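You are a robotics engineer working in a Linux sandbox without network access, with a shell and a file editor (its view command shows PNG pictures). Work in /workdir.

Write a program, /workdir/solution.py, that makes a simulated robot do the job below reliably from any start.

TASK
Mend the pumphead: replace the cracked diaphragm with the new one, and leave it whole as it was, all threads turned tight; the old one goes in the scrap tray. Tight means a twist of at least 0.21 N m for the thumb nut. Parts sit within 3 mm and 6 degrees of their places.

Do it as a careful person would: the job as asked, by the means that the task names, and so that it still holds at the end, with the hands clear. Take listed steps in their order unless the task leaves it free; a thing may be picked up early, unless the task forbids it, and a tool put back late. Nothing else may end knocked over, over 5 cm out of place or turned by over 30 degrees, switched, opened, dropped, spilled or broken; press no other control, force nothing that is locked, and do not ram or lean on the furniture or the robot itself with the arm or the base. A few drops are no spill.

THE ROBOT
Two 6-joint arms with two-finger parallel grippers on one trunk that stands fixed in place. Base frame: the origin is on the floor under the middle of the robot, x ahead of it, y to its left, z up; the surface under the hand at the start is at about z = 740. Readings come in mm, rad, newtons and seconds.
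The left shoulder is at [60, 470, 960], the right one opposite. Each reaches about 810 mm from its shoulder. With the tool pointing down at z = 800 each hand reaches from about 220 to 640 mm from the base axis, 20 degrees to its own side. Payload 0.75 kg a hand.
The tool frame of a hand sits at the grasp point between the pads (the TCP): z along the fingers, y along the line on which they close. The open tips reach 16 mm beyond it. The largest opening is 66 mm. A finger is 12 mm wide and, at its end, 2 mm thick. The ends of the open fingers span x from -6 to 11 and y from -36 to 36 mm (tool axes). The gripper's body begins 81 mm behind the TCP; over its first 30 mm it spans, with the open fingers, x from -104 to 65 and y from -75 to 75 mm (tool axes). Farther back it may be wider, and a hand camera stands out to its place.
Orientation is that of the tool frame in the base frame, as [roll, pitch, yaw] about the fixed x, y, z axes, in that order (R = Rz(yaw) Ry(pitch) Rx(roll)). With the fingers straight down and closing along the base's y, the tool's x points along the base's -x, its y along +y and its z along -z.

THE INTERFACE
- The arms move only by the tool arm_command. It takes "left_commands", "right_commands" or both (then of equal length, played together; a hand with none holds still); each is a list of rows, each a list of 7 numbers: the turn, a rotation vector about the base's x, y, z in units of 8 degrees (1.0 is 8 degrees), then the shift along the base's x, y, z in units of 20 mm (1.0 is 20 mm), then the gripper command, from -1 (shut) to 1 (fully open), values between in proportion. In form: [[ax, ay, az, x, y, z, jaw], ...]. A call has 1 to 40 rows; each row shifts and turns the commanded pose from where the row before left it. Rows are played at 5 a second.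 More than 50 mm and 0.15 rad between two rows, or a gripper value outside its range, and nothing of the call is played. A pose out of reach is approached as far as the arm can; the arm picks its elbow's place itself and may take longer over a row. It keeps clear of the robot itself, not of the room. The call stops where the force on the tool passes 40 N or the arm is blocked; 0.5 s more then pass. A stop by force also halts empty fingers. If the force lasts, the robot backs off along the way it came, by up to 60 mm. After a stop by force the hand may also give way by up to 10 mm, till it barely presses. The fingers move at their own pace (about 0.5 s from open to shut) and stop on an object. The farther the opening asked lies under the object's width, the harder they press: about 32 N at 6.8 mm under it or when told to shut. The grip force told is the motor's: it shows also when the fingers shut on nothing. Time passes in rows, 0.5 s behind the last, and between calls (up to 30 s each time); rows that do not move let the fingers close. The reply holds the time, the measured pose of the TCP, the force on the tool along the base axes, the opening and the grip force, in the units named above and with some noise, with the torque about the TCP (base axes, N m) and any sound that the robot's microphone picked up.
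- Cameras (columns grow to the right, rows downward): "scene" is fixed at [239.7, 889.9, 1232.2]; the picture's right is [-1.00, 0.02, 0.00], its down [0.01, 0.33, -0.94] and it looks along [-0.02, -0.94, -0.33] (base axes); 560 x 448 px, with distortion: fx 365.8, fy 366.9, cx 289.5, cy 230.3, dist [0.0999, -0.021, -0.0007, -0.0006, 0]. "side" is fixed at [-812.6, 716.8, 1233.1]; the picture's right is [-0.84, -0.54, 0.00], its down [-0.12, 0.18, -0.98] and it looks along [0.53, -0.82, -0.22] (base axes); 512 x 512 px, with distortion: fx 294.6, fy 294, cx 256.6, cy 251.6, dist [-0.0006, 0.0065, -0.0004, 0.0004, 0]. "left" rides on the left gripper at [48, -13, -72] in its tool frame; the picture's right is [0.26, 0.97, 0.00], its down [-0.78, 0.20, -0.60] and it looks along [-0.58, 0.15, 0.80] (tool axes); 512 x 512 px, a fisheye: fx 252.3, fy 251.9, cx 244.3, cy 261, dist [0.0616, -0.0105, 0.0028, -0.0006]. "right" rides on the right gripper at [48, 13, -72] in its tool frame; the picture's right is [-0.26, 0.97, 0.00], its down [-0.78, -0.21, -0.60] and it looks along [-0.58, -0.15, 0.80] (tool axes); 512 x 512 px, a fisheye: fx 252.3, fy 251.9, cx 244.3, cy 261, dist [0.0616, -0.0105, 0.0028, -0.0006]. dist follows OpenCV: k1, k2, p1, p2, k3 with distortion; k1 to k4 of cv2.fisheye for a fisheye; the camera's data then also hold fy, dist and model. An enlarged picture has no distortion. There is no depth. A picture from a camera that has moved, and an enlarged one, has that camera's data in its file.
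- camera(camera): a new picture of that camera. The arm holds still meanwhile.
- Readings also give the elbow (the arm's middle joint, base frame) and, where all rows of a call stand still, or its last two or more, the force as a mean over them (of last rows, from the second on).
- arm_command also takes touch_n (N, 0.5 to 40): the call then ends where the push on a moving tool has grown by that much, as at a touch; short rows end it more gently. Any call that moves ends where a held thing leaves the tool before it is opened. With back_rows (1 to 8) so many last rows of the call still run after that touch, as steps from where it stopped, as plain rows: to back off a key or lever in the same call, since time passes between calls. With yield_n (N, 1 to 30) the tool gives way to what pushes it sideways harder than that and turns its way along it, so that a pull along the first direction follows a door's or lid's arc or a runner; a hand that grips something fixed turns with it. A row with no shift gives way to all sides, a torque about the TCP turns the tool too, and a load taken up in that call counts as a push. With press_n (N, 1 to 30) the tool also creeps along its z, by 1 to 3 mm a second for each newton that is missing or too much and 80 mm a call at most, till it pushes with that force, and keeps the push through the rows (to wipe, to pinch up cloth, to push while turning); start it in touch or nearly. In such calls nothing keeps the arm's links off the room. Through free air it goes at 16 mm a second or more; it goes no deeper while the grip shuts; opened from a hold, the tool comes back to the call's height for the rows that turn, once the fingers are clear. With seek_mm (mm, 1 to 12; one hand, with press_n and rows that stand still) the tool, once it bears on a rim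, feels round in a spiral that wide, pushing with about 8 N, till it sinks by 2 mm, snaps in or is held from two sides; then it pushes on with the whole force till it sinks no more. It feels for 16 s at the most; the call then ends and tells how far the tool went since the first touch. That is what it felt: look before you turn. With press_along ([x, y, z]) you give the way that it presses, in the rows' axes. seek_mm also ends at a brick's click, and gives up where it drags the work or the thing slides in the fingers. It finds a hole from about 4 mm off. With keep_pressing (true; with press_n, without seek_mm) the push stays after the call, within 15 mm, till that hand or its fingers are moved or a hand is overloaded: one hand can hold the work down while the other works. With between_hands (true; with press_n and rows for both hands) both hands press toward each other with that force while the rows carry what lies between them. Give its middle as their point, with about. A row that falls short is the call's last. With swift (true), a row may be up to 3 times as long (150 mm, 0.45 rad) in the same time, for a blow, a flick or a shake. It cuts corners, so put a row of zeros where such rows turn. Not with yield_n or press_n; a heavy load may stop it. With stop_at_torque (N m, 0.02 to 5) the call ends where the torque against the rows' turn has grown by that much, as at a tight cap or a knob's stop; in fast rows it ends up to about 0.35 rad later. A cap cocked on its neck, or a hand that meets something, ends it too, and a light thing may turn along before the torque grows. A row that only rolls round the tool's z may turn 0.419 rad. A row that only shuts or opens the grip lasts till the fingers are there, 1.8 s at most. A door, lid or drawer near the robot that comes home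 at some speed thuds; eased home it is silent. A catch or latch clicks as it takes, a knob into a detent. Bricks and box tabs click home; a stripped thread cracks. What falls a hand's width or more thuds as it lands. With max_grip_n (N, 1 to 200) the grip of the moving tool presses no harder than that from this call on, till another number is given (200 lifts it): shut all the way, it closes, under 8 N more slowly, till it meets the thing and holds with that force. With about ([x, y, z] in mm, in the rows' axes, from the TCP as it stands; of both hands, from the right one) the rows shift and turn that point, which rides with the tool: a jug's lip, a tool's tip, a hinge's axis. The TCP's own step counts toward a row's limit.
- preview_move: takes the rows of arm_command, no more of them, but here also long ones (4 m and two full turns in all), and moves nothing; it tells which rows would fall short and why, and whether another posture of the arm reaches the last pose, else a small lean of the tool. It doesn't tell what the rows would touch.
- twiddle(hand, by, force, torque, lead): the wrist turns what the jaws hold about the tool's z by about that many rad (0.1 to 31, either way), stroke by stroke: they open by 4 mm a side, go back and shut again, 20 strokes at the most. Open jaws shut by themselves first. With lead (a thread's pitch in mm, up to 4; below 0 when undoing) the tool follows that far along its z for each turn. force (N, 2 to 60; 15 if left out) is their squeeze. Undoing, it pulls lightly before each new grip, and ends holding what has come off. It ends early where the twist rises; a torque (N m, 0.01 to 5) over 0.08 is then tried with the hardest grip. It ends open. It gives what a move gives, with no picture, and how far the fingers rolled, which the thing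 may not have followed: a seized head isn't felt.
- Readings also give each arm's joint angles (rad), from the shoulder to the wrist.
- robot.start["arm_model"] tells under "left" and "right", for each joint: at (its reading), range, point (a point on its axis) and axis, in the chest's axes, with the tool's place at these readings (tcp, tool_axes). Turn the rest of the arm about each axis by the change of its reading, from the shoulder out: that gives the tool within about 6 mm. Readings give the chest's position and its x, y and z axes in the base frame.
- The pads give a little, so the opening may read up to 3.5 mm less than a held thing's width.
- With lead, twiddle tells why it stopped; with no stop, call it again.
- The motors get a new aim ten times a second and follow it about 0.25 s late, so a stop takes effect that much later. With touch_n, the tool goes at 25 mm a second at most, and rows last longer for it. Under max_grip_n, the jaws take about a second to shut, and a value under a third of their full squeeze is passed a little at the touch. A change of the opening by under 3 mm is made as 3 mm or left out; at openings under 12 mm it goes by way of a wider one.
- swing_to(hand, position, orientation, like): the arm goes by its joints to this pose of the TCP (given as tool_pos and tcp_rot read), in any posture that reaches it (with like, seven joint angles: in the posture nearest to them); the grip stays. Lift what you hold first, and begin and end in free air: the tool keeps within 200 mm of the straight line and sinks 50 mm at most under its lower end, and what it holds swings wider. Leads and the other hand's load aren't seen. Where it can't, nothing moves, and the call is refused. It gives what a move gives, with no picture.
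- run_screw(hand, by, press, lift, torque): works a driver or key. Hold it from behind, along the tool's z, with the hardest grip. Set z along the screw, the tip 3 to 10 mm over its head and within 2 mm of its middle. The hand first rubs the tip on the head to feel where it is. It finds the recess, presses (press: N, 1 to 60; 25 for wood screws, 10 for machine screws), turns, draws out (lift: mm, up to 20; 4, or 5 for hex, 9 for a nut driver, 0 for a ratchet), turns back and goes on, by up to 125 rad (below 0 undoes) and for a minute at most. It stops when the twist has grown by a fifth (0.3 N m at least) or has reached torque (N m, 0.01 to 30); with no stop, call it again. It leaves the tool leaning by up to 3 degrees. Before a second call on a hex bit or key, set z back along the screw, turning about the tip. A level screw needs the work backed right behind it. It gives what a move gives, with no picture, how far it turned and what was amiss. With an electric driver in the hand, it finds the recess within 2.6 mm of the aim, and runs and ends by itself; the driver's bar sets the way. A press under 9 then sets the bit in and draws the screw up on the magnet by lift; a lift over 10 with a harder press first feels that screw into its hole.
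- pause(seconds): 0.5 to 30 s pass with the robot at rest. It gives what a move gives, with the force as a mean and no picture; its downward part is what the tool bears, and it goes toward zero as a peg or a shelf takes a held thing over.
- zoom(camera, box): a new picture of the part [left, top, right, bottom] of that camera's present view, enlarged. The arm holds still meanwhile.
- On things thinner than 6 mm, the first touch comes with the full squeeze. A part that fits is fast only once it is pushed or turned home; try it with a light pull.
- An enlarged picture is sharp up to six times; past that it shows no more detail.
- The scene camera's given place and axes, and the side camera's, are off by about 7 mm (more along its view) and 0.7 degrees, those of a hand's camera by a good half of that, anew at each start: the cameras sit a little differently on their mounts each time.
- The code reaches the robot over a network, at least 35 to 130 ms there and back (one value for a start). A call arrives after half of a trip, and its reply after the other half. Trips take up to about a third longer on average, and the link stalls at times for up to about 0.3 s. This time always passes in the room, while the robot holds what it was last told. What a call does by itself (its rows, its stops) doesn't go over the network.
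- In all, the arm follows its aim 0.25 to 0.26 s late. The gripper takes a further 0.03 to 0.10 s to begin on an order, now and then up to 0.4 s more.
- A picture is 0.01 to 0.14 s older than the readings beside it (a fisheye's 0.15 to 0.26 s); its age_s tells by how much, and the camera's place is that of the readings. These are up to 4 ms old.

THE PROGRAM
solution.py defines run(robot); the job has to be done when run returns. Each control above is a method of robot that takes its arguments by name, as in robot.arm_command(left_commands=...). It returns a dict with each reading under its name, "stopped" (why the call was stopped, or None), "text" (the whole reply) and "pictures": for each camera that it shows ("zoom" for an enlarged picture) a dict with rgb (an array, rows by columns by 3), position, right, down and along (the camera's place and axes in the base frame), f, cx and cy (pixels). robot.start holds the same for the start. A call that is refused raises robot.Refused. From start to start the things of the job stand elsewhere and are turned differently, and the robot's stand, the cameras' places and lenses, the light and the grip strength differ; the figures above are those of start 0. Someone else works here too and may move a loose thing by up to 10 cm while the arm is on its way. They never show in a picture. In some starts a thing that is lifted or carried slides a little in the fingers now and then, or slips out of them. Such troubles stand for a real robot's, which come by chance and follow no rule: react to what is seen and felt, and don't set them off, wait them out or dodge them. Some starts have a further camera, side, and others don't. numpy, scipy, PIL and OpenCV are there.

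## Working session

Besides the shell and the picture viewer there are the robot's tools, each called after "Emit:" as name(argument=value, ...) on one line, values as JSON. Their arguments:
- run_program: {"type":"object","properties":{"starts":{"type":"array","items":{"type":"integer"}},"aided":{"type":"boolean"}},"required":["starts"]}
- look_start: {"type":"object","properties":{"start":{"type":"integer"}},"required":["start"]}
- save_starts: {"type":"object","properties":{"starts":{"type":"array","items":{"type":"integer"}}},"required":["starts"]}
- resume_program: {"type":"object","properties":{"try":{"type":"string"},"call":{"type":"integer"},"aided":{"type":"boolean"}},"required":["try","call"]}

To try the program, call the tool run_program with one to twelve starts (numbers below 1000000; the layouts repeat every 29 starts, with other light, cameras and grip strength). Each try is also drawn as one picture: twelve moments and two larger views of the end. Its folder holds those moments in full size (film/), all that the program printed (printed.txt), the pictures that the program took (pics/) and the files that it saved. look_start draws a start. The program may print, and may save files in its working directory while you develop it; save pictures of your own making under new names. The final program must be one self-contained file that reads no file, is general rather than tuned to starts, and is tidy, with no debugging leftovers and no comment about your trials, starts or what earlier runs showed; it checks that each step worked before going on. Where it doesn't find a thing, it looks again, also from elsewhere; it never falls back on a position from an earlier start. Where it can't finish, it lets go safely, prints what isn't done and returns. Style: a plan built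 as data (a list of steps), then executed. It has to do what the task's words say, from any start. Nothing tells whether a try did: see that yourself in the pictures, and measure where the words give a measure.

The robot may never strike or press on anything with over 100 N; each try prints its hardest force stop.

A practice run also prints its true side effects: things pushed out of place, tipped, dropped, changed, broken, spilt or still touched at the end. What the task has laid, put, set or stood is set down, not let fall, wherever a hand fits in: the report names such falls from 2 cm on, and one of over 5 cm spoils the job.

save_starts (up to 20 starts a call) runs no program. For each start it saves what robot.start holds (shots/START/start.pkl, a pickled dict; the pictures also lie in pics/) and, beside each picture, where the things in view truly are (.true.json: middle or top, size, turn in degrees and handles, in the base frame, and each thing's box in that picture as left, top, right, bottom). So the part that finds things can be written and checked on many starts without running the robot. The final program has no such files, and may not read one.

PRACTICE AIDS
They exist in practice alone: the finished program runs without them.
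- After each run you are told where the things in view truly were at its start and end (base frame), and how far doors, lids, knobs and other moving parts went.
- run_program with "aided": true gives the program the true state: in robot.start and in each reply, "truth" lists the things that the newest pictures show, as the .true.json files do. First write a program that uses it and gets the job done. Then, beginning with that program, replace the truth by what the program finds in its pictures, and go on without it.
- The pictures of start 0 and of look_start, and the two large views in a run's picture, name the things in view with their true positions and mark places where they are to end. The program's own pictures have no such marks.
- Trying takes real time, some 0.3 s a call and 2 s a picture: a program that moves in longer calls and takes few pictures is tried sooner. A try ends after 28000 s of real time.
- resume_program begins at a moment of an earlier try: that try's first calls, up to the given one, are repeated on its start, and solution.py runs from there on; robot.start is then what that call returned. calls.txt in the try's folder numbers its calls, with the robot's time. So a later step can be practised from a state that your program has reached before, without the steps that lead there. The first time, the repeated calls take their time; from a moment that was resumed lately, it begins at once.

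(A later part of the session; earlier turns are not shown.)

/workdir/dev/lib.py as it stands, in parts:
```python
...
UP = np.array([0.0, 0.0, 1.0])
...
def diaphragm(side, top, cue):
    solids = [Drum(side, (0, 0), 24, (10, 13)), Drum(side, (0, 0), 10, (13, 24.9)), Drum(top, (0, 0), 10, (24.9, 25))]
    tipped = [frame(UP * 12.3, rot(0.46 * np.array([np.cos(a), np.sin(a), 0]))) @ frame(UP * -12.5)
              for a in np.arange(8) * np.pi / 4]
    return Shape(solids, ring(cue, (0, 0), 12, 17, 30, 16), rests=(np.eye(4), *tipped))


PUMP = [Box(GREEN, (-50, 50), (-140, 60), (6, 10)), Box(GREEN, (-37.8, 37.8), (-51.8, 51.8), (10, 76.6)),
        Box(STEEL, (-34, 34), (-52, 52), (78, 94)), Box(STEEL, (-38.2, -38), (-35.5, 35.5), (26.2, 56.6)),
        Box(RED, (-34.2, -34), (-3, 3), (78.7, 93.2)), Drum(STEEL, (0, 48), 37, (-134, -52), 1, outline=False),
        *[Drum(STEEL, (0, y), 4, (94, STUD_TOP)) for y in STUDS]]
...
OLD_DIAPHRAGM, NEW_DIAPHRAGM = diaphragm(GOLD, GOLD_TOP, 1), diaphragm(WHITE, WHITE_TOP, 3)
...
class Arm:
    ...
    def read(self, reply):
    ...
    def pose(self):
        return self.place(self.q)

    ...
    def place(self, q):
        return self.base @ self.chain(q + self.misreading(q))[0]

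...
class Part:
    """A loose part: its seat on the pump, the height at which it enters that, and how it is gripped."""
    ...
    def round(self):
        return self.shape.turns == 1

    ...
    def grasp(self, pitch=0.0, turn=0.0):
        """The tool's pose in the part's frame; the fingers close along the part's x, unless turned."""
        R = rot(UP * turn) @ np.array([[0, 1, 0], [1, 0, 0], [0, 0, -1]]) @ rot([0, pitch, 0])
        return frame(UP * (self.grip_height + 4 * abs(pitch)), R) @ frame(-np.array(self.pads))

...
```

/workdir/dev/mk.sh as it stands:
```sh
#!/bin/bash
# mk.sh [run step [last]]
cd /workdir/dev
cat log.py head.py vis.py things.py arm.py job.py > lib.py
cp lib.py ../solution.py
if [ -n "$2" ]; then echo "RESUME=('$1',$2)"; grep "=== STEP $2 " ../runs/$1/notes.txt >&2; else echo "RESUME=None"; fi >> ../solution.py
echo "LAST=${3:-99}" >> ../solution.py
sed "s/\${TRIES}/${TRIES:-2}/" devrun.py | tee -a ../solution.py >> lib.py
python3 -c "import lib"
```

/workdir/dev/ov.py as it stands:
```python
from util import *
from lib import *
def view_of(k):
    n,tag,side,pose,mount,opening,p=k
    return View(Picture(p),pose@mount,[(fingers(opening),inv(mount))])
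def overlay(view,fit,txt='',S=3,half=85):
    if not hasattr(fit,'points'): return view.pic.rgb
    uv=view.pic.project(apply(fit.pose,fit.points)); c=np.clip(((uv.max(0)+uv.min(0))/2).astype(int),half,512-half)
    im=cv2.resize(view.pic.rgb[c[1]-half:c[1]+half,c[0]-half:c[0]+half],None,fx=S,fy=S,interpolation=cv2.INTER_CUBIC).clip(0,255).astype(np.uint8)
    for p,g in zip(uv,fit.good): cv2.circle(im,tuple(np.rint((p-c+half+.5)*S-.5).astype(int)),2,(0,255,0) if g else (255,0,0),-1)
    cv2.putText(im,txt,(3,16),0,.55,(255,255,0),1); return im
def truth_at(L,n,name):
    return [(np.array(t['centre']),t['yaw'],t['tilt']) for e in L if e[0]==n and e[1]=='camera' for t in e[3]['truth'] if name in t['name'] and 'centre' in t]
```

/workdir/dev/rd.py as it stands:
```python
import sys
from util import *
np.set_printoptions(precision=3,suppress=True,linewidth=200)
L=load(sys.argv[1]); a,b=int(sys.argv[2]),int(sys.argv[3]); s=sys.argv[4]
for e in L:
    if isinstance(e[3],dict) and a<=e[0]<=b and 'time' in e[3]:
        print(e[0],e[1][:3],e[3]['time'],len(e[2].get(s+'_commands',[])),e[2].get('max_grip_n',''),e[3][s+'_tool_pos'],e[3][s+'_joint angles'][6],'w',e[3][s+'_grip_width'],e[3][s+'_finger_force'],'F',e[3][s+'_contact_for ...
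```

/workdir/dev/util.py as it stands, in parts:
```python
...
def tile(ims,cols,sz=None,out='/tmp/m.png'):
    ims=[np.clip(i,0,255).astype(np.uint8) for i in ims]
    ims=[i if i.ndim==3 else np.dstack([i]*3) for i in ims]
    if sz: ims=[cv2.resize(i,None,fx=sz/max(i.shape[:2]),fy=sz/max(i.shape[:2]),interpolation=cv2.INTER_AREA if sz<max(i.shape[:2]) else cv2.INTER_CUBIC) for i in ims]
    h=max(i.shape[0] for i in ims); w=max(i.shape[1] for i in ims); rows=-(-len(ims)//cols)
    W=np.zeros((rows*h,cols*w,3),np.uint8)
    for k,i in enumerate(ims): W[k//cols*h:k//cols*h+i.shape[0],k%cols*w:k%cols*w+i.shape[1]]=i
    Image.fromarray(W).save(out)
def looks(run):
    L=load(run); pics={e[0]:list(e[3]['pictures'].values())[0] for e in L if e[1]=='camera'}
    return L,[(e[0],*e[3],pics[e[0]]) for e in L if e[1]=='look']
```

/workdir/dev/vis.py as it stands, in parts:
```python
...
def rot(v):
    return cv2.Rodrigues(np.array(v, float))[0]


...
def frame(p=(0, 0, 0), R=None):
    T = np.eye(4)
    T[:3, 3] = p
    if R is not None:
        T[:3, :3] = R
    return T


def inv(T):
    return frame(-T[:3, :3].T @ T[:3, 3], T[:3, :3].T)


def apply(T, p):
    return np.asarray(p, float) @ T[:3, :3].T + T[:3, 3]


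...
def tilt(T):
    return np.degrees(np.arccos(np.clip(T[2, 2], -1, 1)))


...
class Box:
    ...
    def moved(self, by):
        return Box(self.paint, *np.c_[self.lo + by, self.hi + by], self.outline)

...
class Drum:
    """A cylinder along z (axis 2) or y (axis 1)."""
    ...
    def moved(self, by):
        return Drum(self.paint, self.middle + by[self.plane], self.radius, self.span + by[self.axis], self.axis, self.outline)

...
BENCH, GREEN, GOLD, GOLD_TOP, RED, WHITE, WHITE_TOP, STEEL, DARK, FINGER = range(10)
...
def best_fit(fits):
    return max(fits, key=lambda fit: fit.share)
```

View /tmp/m.png

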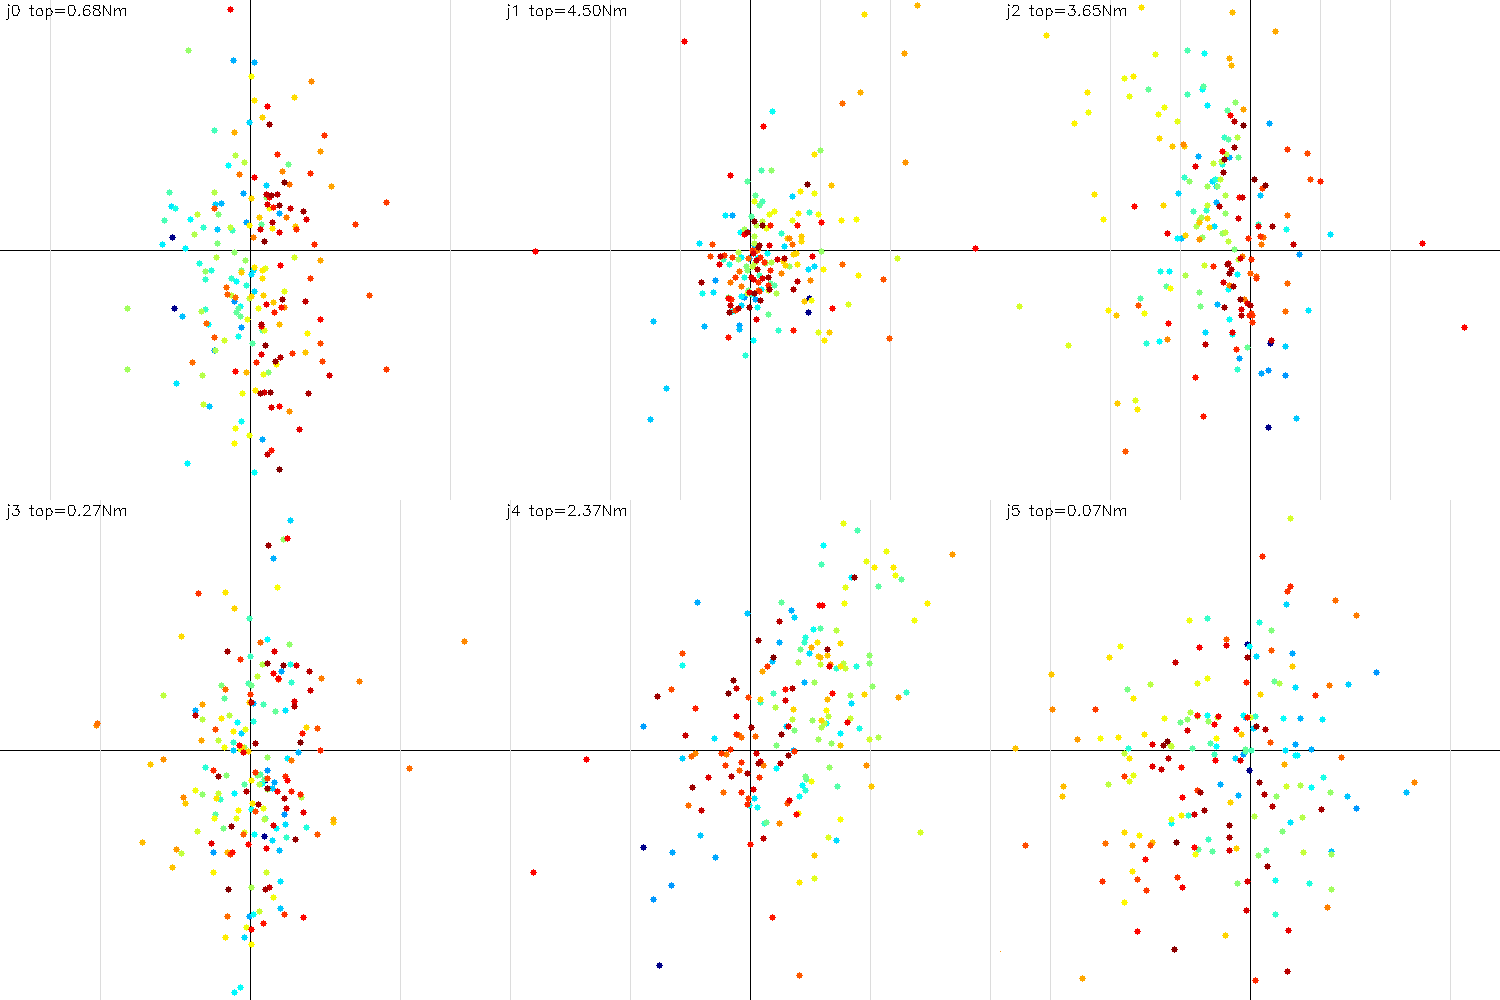

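```bash
cd /workdir/dev && ./mk.sh && python3 t30.py
```

```text
215 0.28 0.58 [-0.72 -1.16 -3.49] [-0.6 -1.9  0.9] 4 0
218 0.46 0.85 [-1.84 -0.93  1.93] [ 0.1 -1.   1.3] 1 0
224 0.73 0.73 [-1.84 -0.93  1.93] [-0.8 -0.7  0.9] 2 1
228 0.76 0.76 [-1.84 -0.93  1.93] [-0.4 -0.2  1.4] 8 7
231 0.68 0.68 [-1.84 -0.93  1.93] [ 0.3 -0.1  0.8] 8 6
259 0.52 0.85 [0.41 0.4  0.92] [ 0.2 -0.7  0.4] 0 0
262 0.87 0.87 [0.31 0.68 0.99] [ 0.5 -0.6  0.4] 0 0
265 0.81 0.81 [0.31 0.68 0.99] [-0.3 -1.2  0.7] 0 1
269 0.67 0.67 [0.31 0.68 0.99] [-0.6 -1.1  0.8] 0 0
280 0.52 0.79 [0.65 0.17 8.95] [-0.1 -1.3  1. ] 7 8
283 0.72 0.72 [0.65 0.17 8.95] [-0.2 -0.6  0.8] 21 22
294 0.42 0.69 [ 0.76 -0.61 20.04] [ 0.  -1.1  0.6] 19 18
297 0.71 0.71 [ 0.76 -0.61 20.04] [ 0.2 -0.6  0.7] 3 2
308 0.69 0.69 [ 0.76 -0.61 20.04] [-0.4 -1.1  0.6] 2 1
311 0.78 0.78 [ 0.76 -0.61 20.04] [-0.3 -1.1  0.5] 1 1
314 0.79 0.79 [ 0.76 -0.61 20.04] [-0.3 -1.   0.5] 1 1
317 0.91 0.91 [ 0.76 -0.61 20.04] [ 0.4 -0.8  0.3] 3 3
320 0.79 0.79 [ 0.76 -0.61 20.04] [ 0.8 -0.2  0.5] 1 1
323 0.76 0.76 [ 0.76 -0.61 20.04] [ 0.9 -0.8  0.4] 2 1
326 0.79 0.79 [ 0.76 -0.61 20.04] [ 0.7 -0.7  0.7] 1 2
329 0.71 0.81 [ 0.81 -0.85 21.91] [ 0.5 -0.8  0.6] 9 9
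335 0.9 0.9 [ 0.81 -0.85 21.91] [ 0.7 -0.5  0.6] 6 7
339 0.9 0.9 [ 0.81 -0.85 21.91] [ 0.2 -0.8  0.1] 4 4
342 0.94 0.94 [ 0.81 -0.85 21.91] [ 0.4 -0.4  0.2] 3 3
377 0.7 0.83 [-0.35  0.8   0.27] [ 0.3 -0.1  0. ] 0 0
380 0.78 0.87 [-0.42  1.38  0.26] [ 0.6 -0.5  0.9] 1 1
383 0.74 0.74 [-0.42  1.38  0.26] [-0.7 -0.8  1.2] 3 3
387 0.8 0.8 [-0.42  1.38  0.26] [-0.2 -0.4  1. ] 3 3
398 0.28 0.84 [ 0.06 -0.41  9.72] [-2.4 -3.4  0.7] 23 22
401 0.7 0.7 [ 0.06 -0.41  9.72] [-0.1 -1.2  0.5] 8 8
412 0.75 0.75 [ 0.06 -0.41  9.72] [-0.1 -0.5  0.7] 4 3
415 0.66 0.76 [-0.12 -0.76 10.47] [-0.2 -1.1  0.5] 1 1
419 0.68 0.79 [-0.2  -0.65 11.63] [-0.1 -1.1  0.6] 1 2
422 0.81 0.81 [-0.2  -0.65 11.63] [-0.4 -0.5  0.1] 1 1
428 0.79 0.79 [-0.2  -0.65 11.63] [-0.4 -0.9  0.7] 0 1
431 0.82 0.82 [-0.2  -0.65 11.63] [ 0.4 -0.5  0.4] 1 1
442 0.77 0.77 [-0.2  -0.65 11.63] [ 0.  -0.9  0.4] 1 1
445 0.81 0.81 [-0.2  -0.65 11.63] [ 0.3 -0.8  0.8] 1 0
```

View /tmp/m.png

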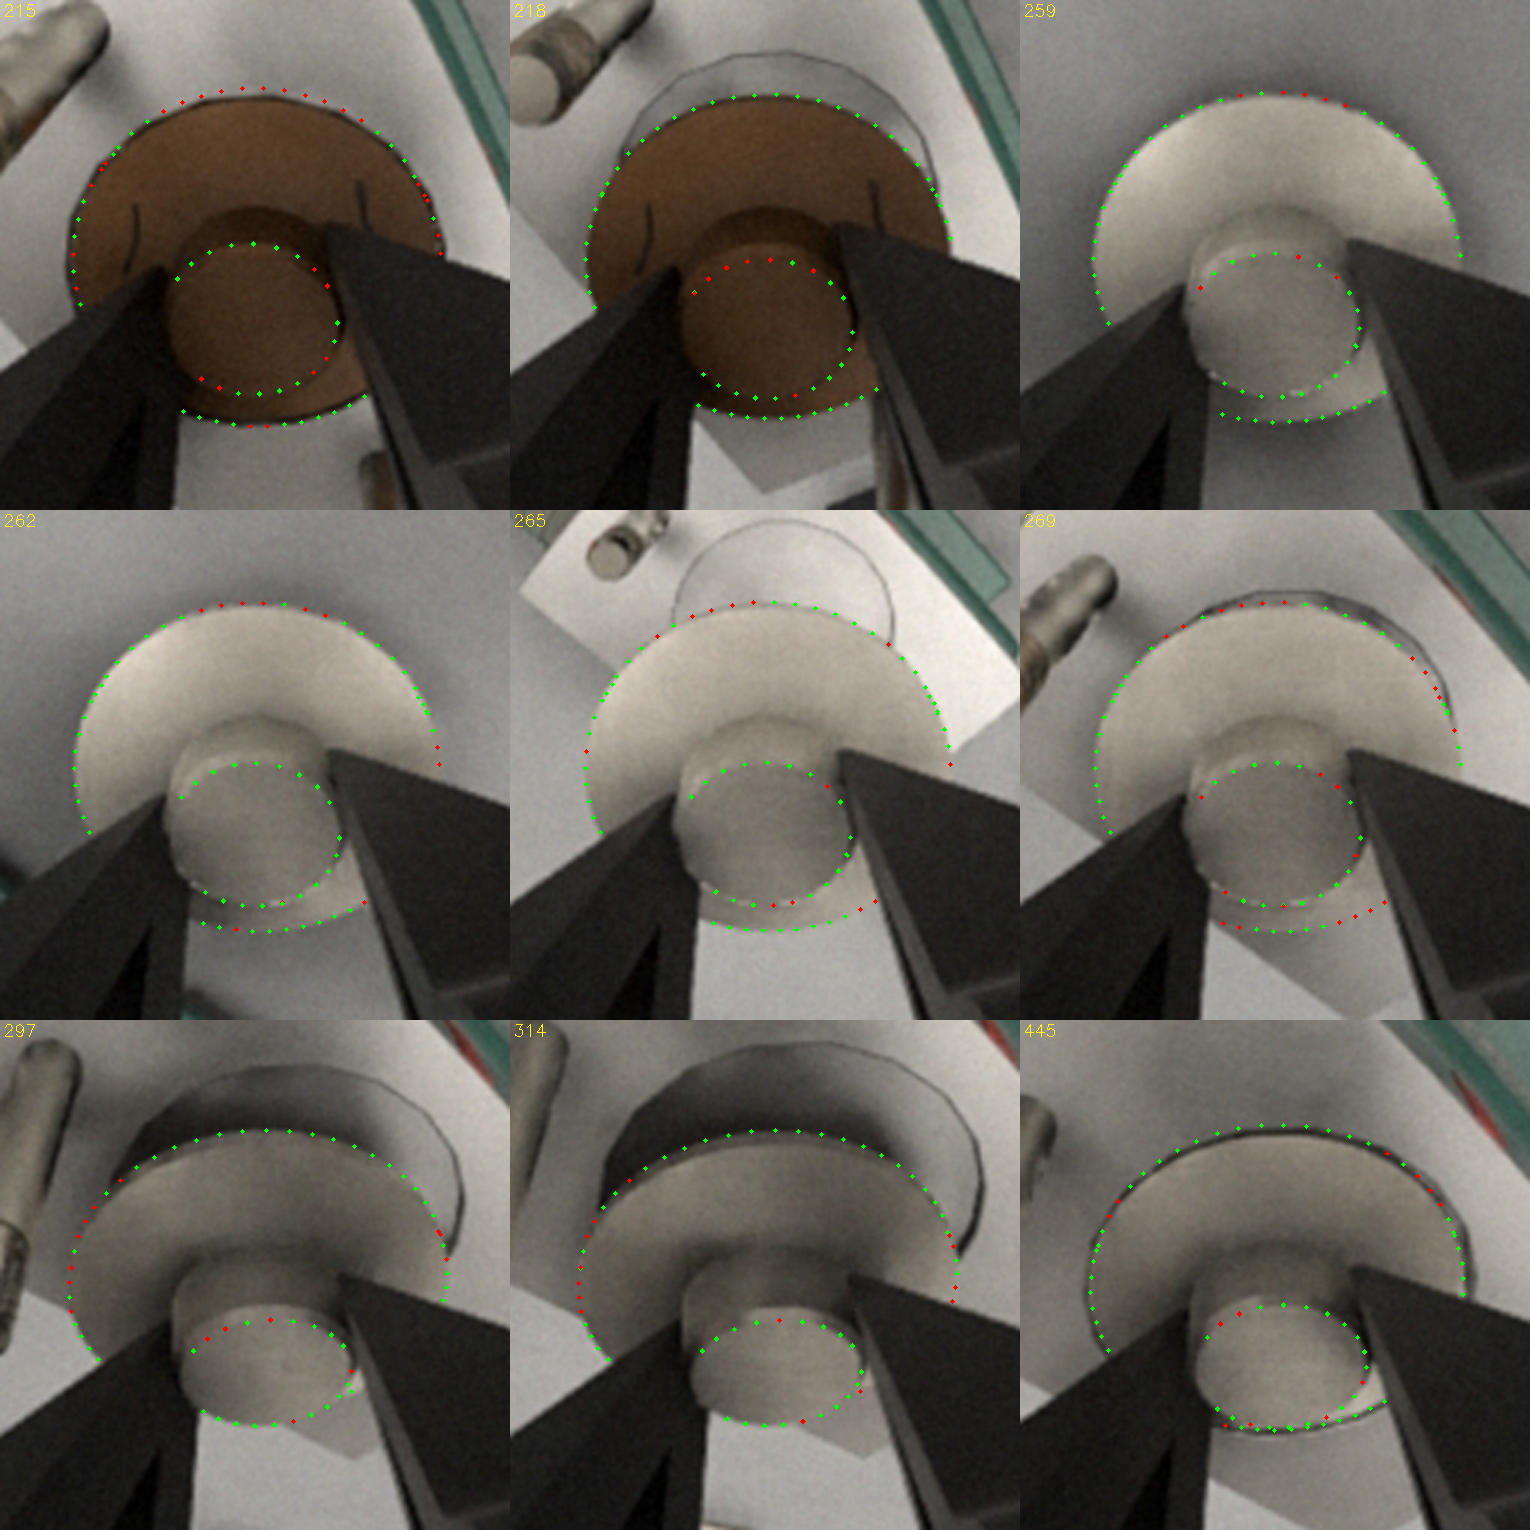

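```bash
cd /workdir/dev && cat > t31.py <<'E'
from ov import *
L,K=looks('016_start17')
K=[k for k in K if 'sight_held' in k[1] and 218<=k[0]<=442]; V={k[0]:view_of(k) for k in K}
def test(mk,show=False):
 E=[];ims=[]
 for name,paints,rng in (('cracked',(GOLD,GOLD_TOP),(218,231)),('new',(WHITE,WHITE_TOP),(259,342)),('new',(WHITE,WHITE_TOP),(377,442))):
  part=Part(name,None,frame(UP*81),91,20,19.5,(3.5,0,13)); g=part.grasp(); solids=[s.moved(-UP*19.5) for s in mk(*paints)]
  def held(x,z,p): return frame(np.add(part.pads,[x,0,z]),rot([0,p,0])@g[:3,:3].T)
  cur=np.zeros(3)
  for k in K:
    if rng[0]<=k[0]<=rng[1]:
        v=V[k[0]]; pose=k[3]
        f=lambda d,sp=(.3,2,2,4,.5,.3),**o: v.fit(solids,pose@held(*(cur+d)),sp,either_way=True,**o)
        fit=best_fit([f(0)]+[f(np.array([0,0,p])) for p in (-.2,.2)])
        H=inv(pose)@fit.place; cur=np.r_[H[0,3]-3.5,H[2,3]-13,np.arctan2(-H[0,2],-H[2,2])]
        t=truth_at(L,k[0],name)[0]
        if k[0]!=398: E.append([fit.share,*(apply(fit.place,-UP*7.2)-(t[0]-[382,-30,740])),tilt(fit.place)-t[2]])
        if k[0] in(218,262,297): ims.append(overlay(v,fit,str(k[0])))
 if show: tile(ims,3)
 return np.mean(E,0),np.std(E,0)
print('old',*test(lambda s,t:diaphragm(s,t,1).solids))
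for R,r,h in ((24,10,25),(24,10,24.3),(24,10,23.6),(24.2,10,24.3),(24,10.2,24.3)):
    print(R,r,h,*test(lambda s,t:[Drum(s,(0,0),R,(10,13)),Drum(t,(0,0),r,(13,h))],h==24.3 and r==10 and R==24))
E
python3 t31.py
```

```text
old [ 0.79  0.05 -0.71  0.61  0.11] [0.07 0.4  0.33 0.35 0.92]
24 10 25 [ 0.72 -0.08 -0.91  0.49  2.08] [0.07 0.43 0.37 0.48 3.74]
24 10 24.3 [ 0.71 -0.08 -0.89  1.05  1.48] [0.09 0.44 0.39 0.43 3.45]
24 10 23.6 [ 0.67 -0.07 -0.86  1.35  1.09] [0.1  0.44 0.43 0.65 2.66]
24.2 10 24.3 [ 0.72  0.18 -0.54  0.71  0.63] [0.08 0.43 0.35 0.4  2.85]
24 10.2 24.3 [ 0.73 -0.06 -0.84  0.99  0.58] [0.08 0.42 0.36 0.38 2.66]
```

View /tmp/m.png

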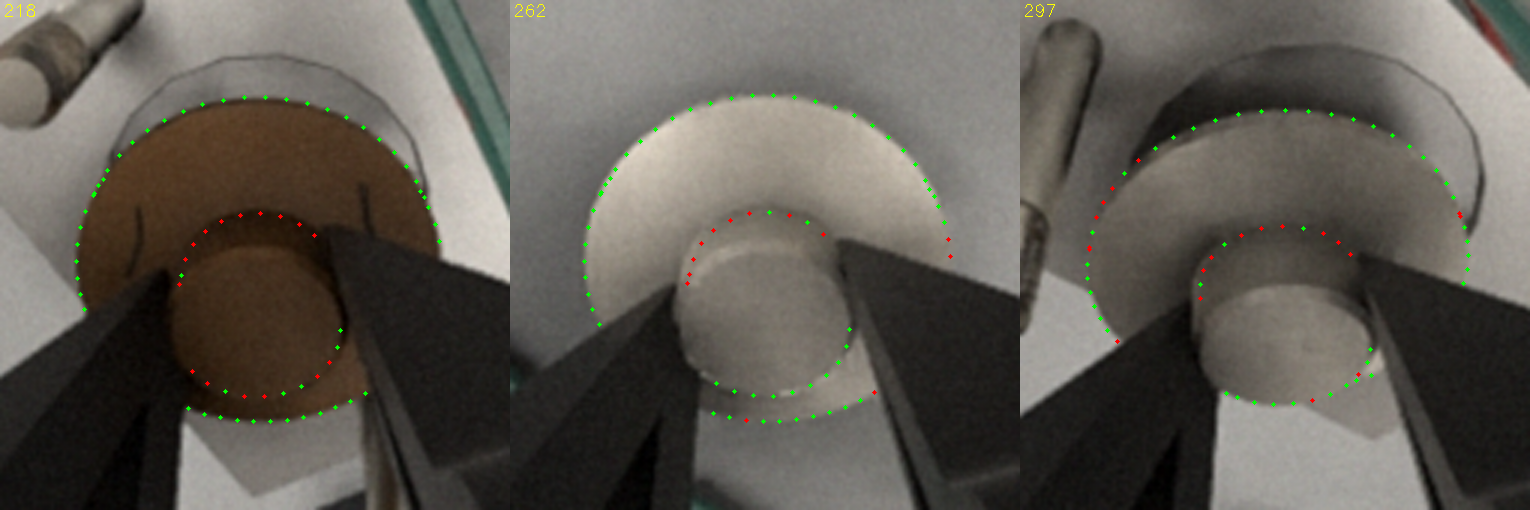

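```bash
cd /workdir/dev && python3 - <<'E'
s=open('t31.py').read()
s=s[:s.index("print('old'")]+'''
for R,r,h in ((24,10.5,25),(24,11,24),(24,10.7,24.3),(24,10.3,25),(24.15,10.3,25)):
    print(R,r,h,*test(lambda s,t:[Drum(s,(0,0),R,(10,13)),Drum(s,(0,0),r,(13,h-.1)),Drum(t,(0,0),r,(h-.1,h))],r==11))
for R,r,h in ((24,11,24),(24,10.7,24.3)):
    print('foot',R,r,h,*test(lambda s,t:[Drum(s,(0,0),R,(10,13)),Drum(t,(0,0),r,(13,h))]))
'''
open('t31.py','w').write(s)
E
python3 t31.py; python3 rd.py 016_start17 214 217 right | cut -c1-80
```

```text
24 10.5 25 [ 0.76 -0.02 -0.88  0.53  0.79] [0.06 0.4  0.44 0.49 1.69]
24 11 24 [ 0.78  0.08 -0.71  0.53  0.38] [0.06 0.4  0.32 0.37 1.84]
24 10.7 24.3 [ 0.74  0.09 -0.62  0.74  0.59] [0.07 0.52 0.5  0.63 1.39]
24 10.3 25 [ 0.79 -0.04 -0.89  0.64  0.7 ] [0.07 0.41 0.36 0.41 2.29]
24.15 10.3 25 [ 0.78  0.15 -0.63  0.35  0.8 ] [0.07 0.4  0.34 0.35 2.06]
foot 24 11 24 [ 0.78  0.01 -0.77  0.71  0.75] [0.08 0.45 0.4  0.44 3.38]
foot 24 10.7 24.3 [ 0.77 -0.02 -0.83  0.68  0.71] [0.08 0.4  0.34 0.42 2.75]
214 pau 596.0 0  [384.4, -34.1, 853.2] -0.347 w 20.2 19.3 F [5.0, 6.7, -0.4] [-0
216 arm 598.7 10  [384.8, -33.7, 872.9] -0.347 w 20.2 20.0 F [-2.7, -3.0, -1.7] 
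217 pau 599.7 0  [384.9, -33.7, 872.9] -0.347 w 20.2 19.9 F [0.4, 0.4, 0.8] [-0.
```

```bash
cd /workdir/dev && cat > t32.py <<'E'
from ov import *
L,K=looks('016_start17'); ims=[]
for k in K:
    if k[0] in (205,208,215):
        v=view_of(k)
        for R in (24.3,24.5,24.7,25):
            S=[Drum(GOLD,(0,0),R,(13,13.1))]+OLD_DIAPHRAGM.solids[1:]
            f=v.fit(S,frame(UP*81),(5,5,4,.7,.7,3),[(PUMP,np.eye(4))],reaches=(14,10,6,4,2.5,2)); print(k[0],R,round(f.share,2),f.place[:3,3],round(tilt(f.place),1))
            if R==24.5: ims.append(overlay(v,f))
tile(ims,3)
E
python3 t32.py
```

```text
205 24.3 0.77 [-0.71 -1.44 84.77] 0.5
205 24.5 0.75 [-0.5  -1.34 84.03] 0.4
205 24.7 0.72 [-0.39 -1.16 83.32] 0.4
205 25 0.72 [-0.1  -0.77 81.95] 0.3
208 24.3 0.57 [-0.77 -2.01 84.92] 0.2
208 24.5 0.61 [-0.56 -1.7  84.09] 0.2
208 24.7 0.59 [-0.37 -1.38 83.26] 0.2
208 25 0.59 [-0.01 -0.87 81.89] 0.1
215 24.3 0.65 [-0.56 -2.07 83.03] 0.2
215 24.5 0.71 [-0.44 -1.74 82.68] 0.2
215 24.7 0.73 [-0.27 -1.27 82.01] 0.4
215 25 0.67 [ 0.02 -0.87 81.31] 0.3
```

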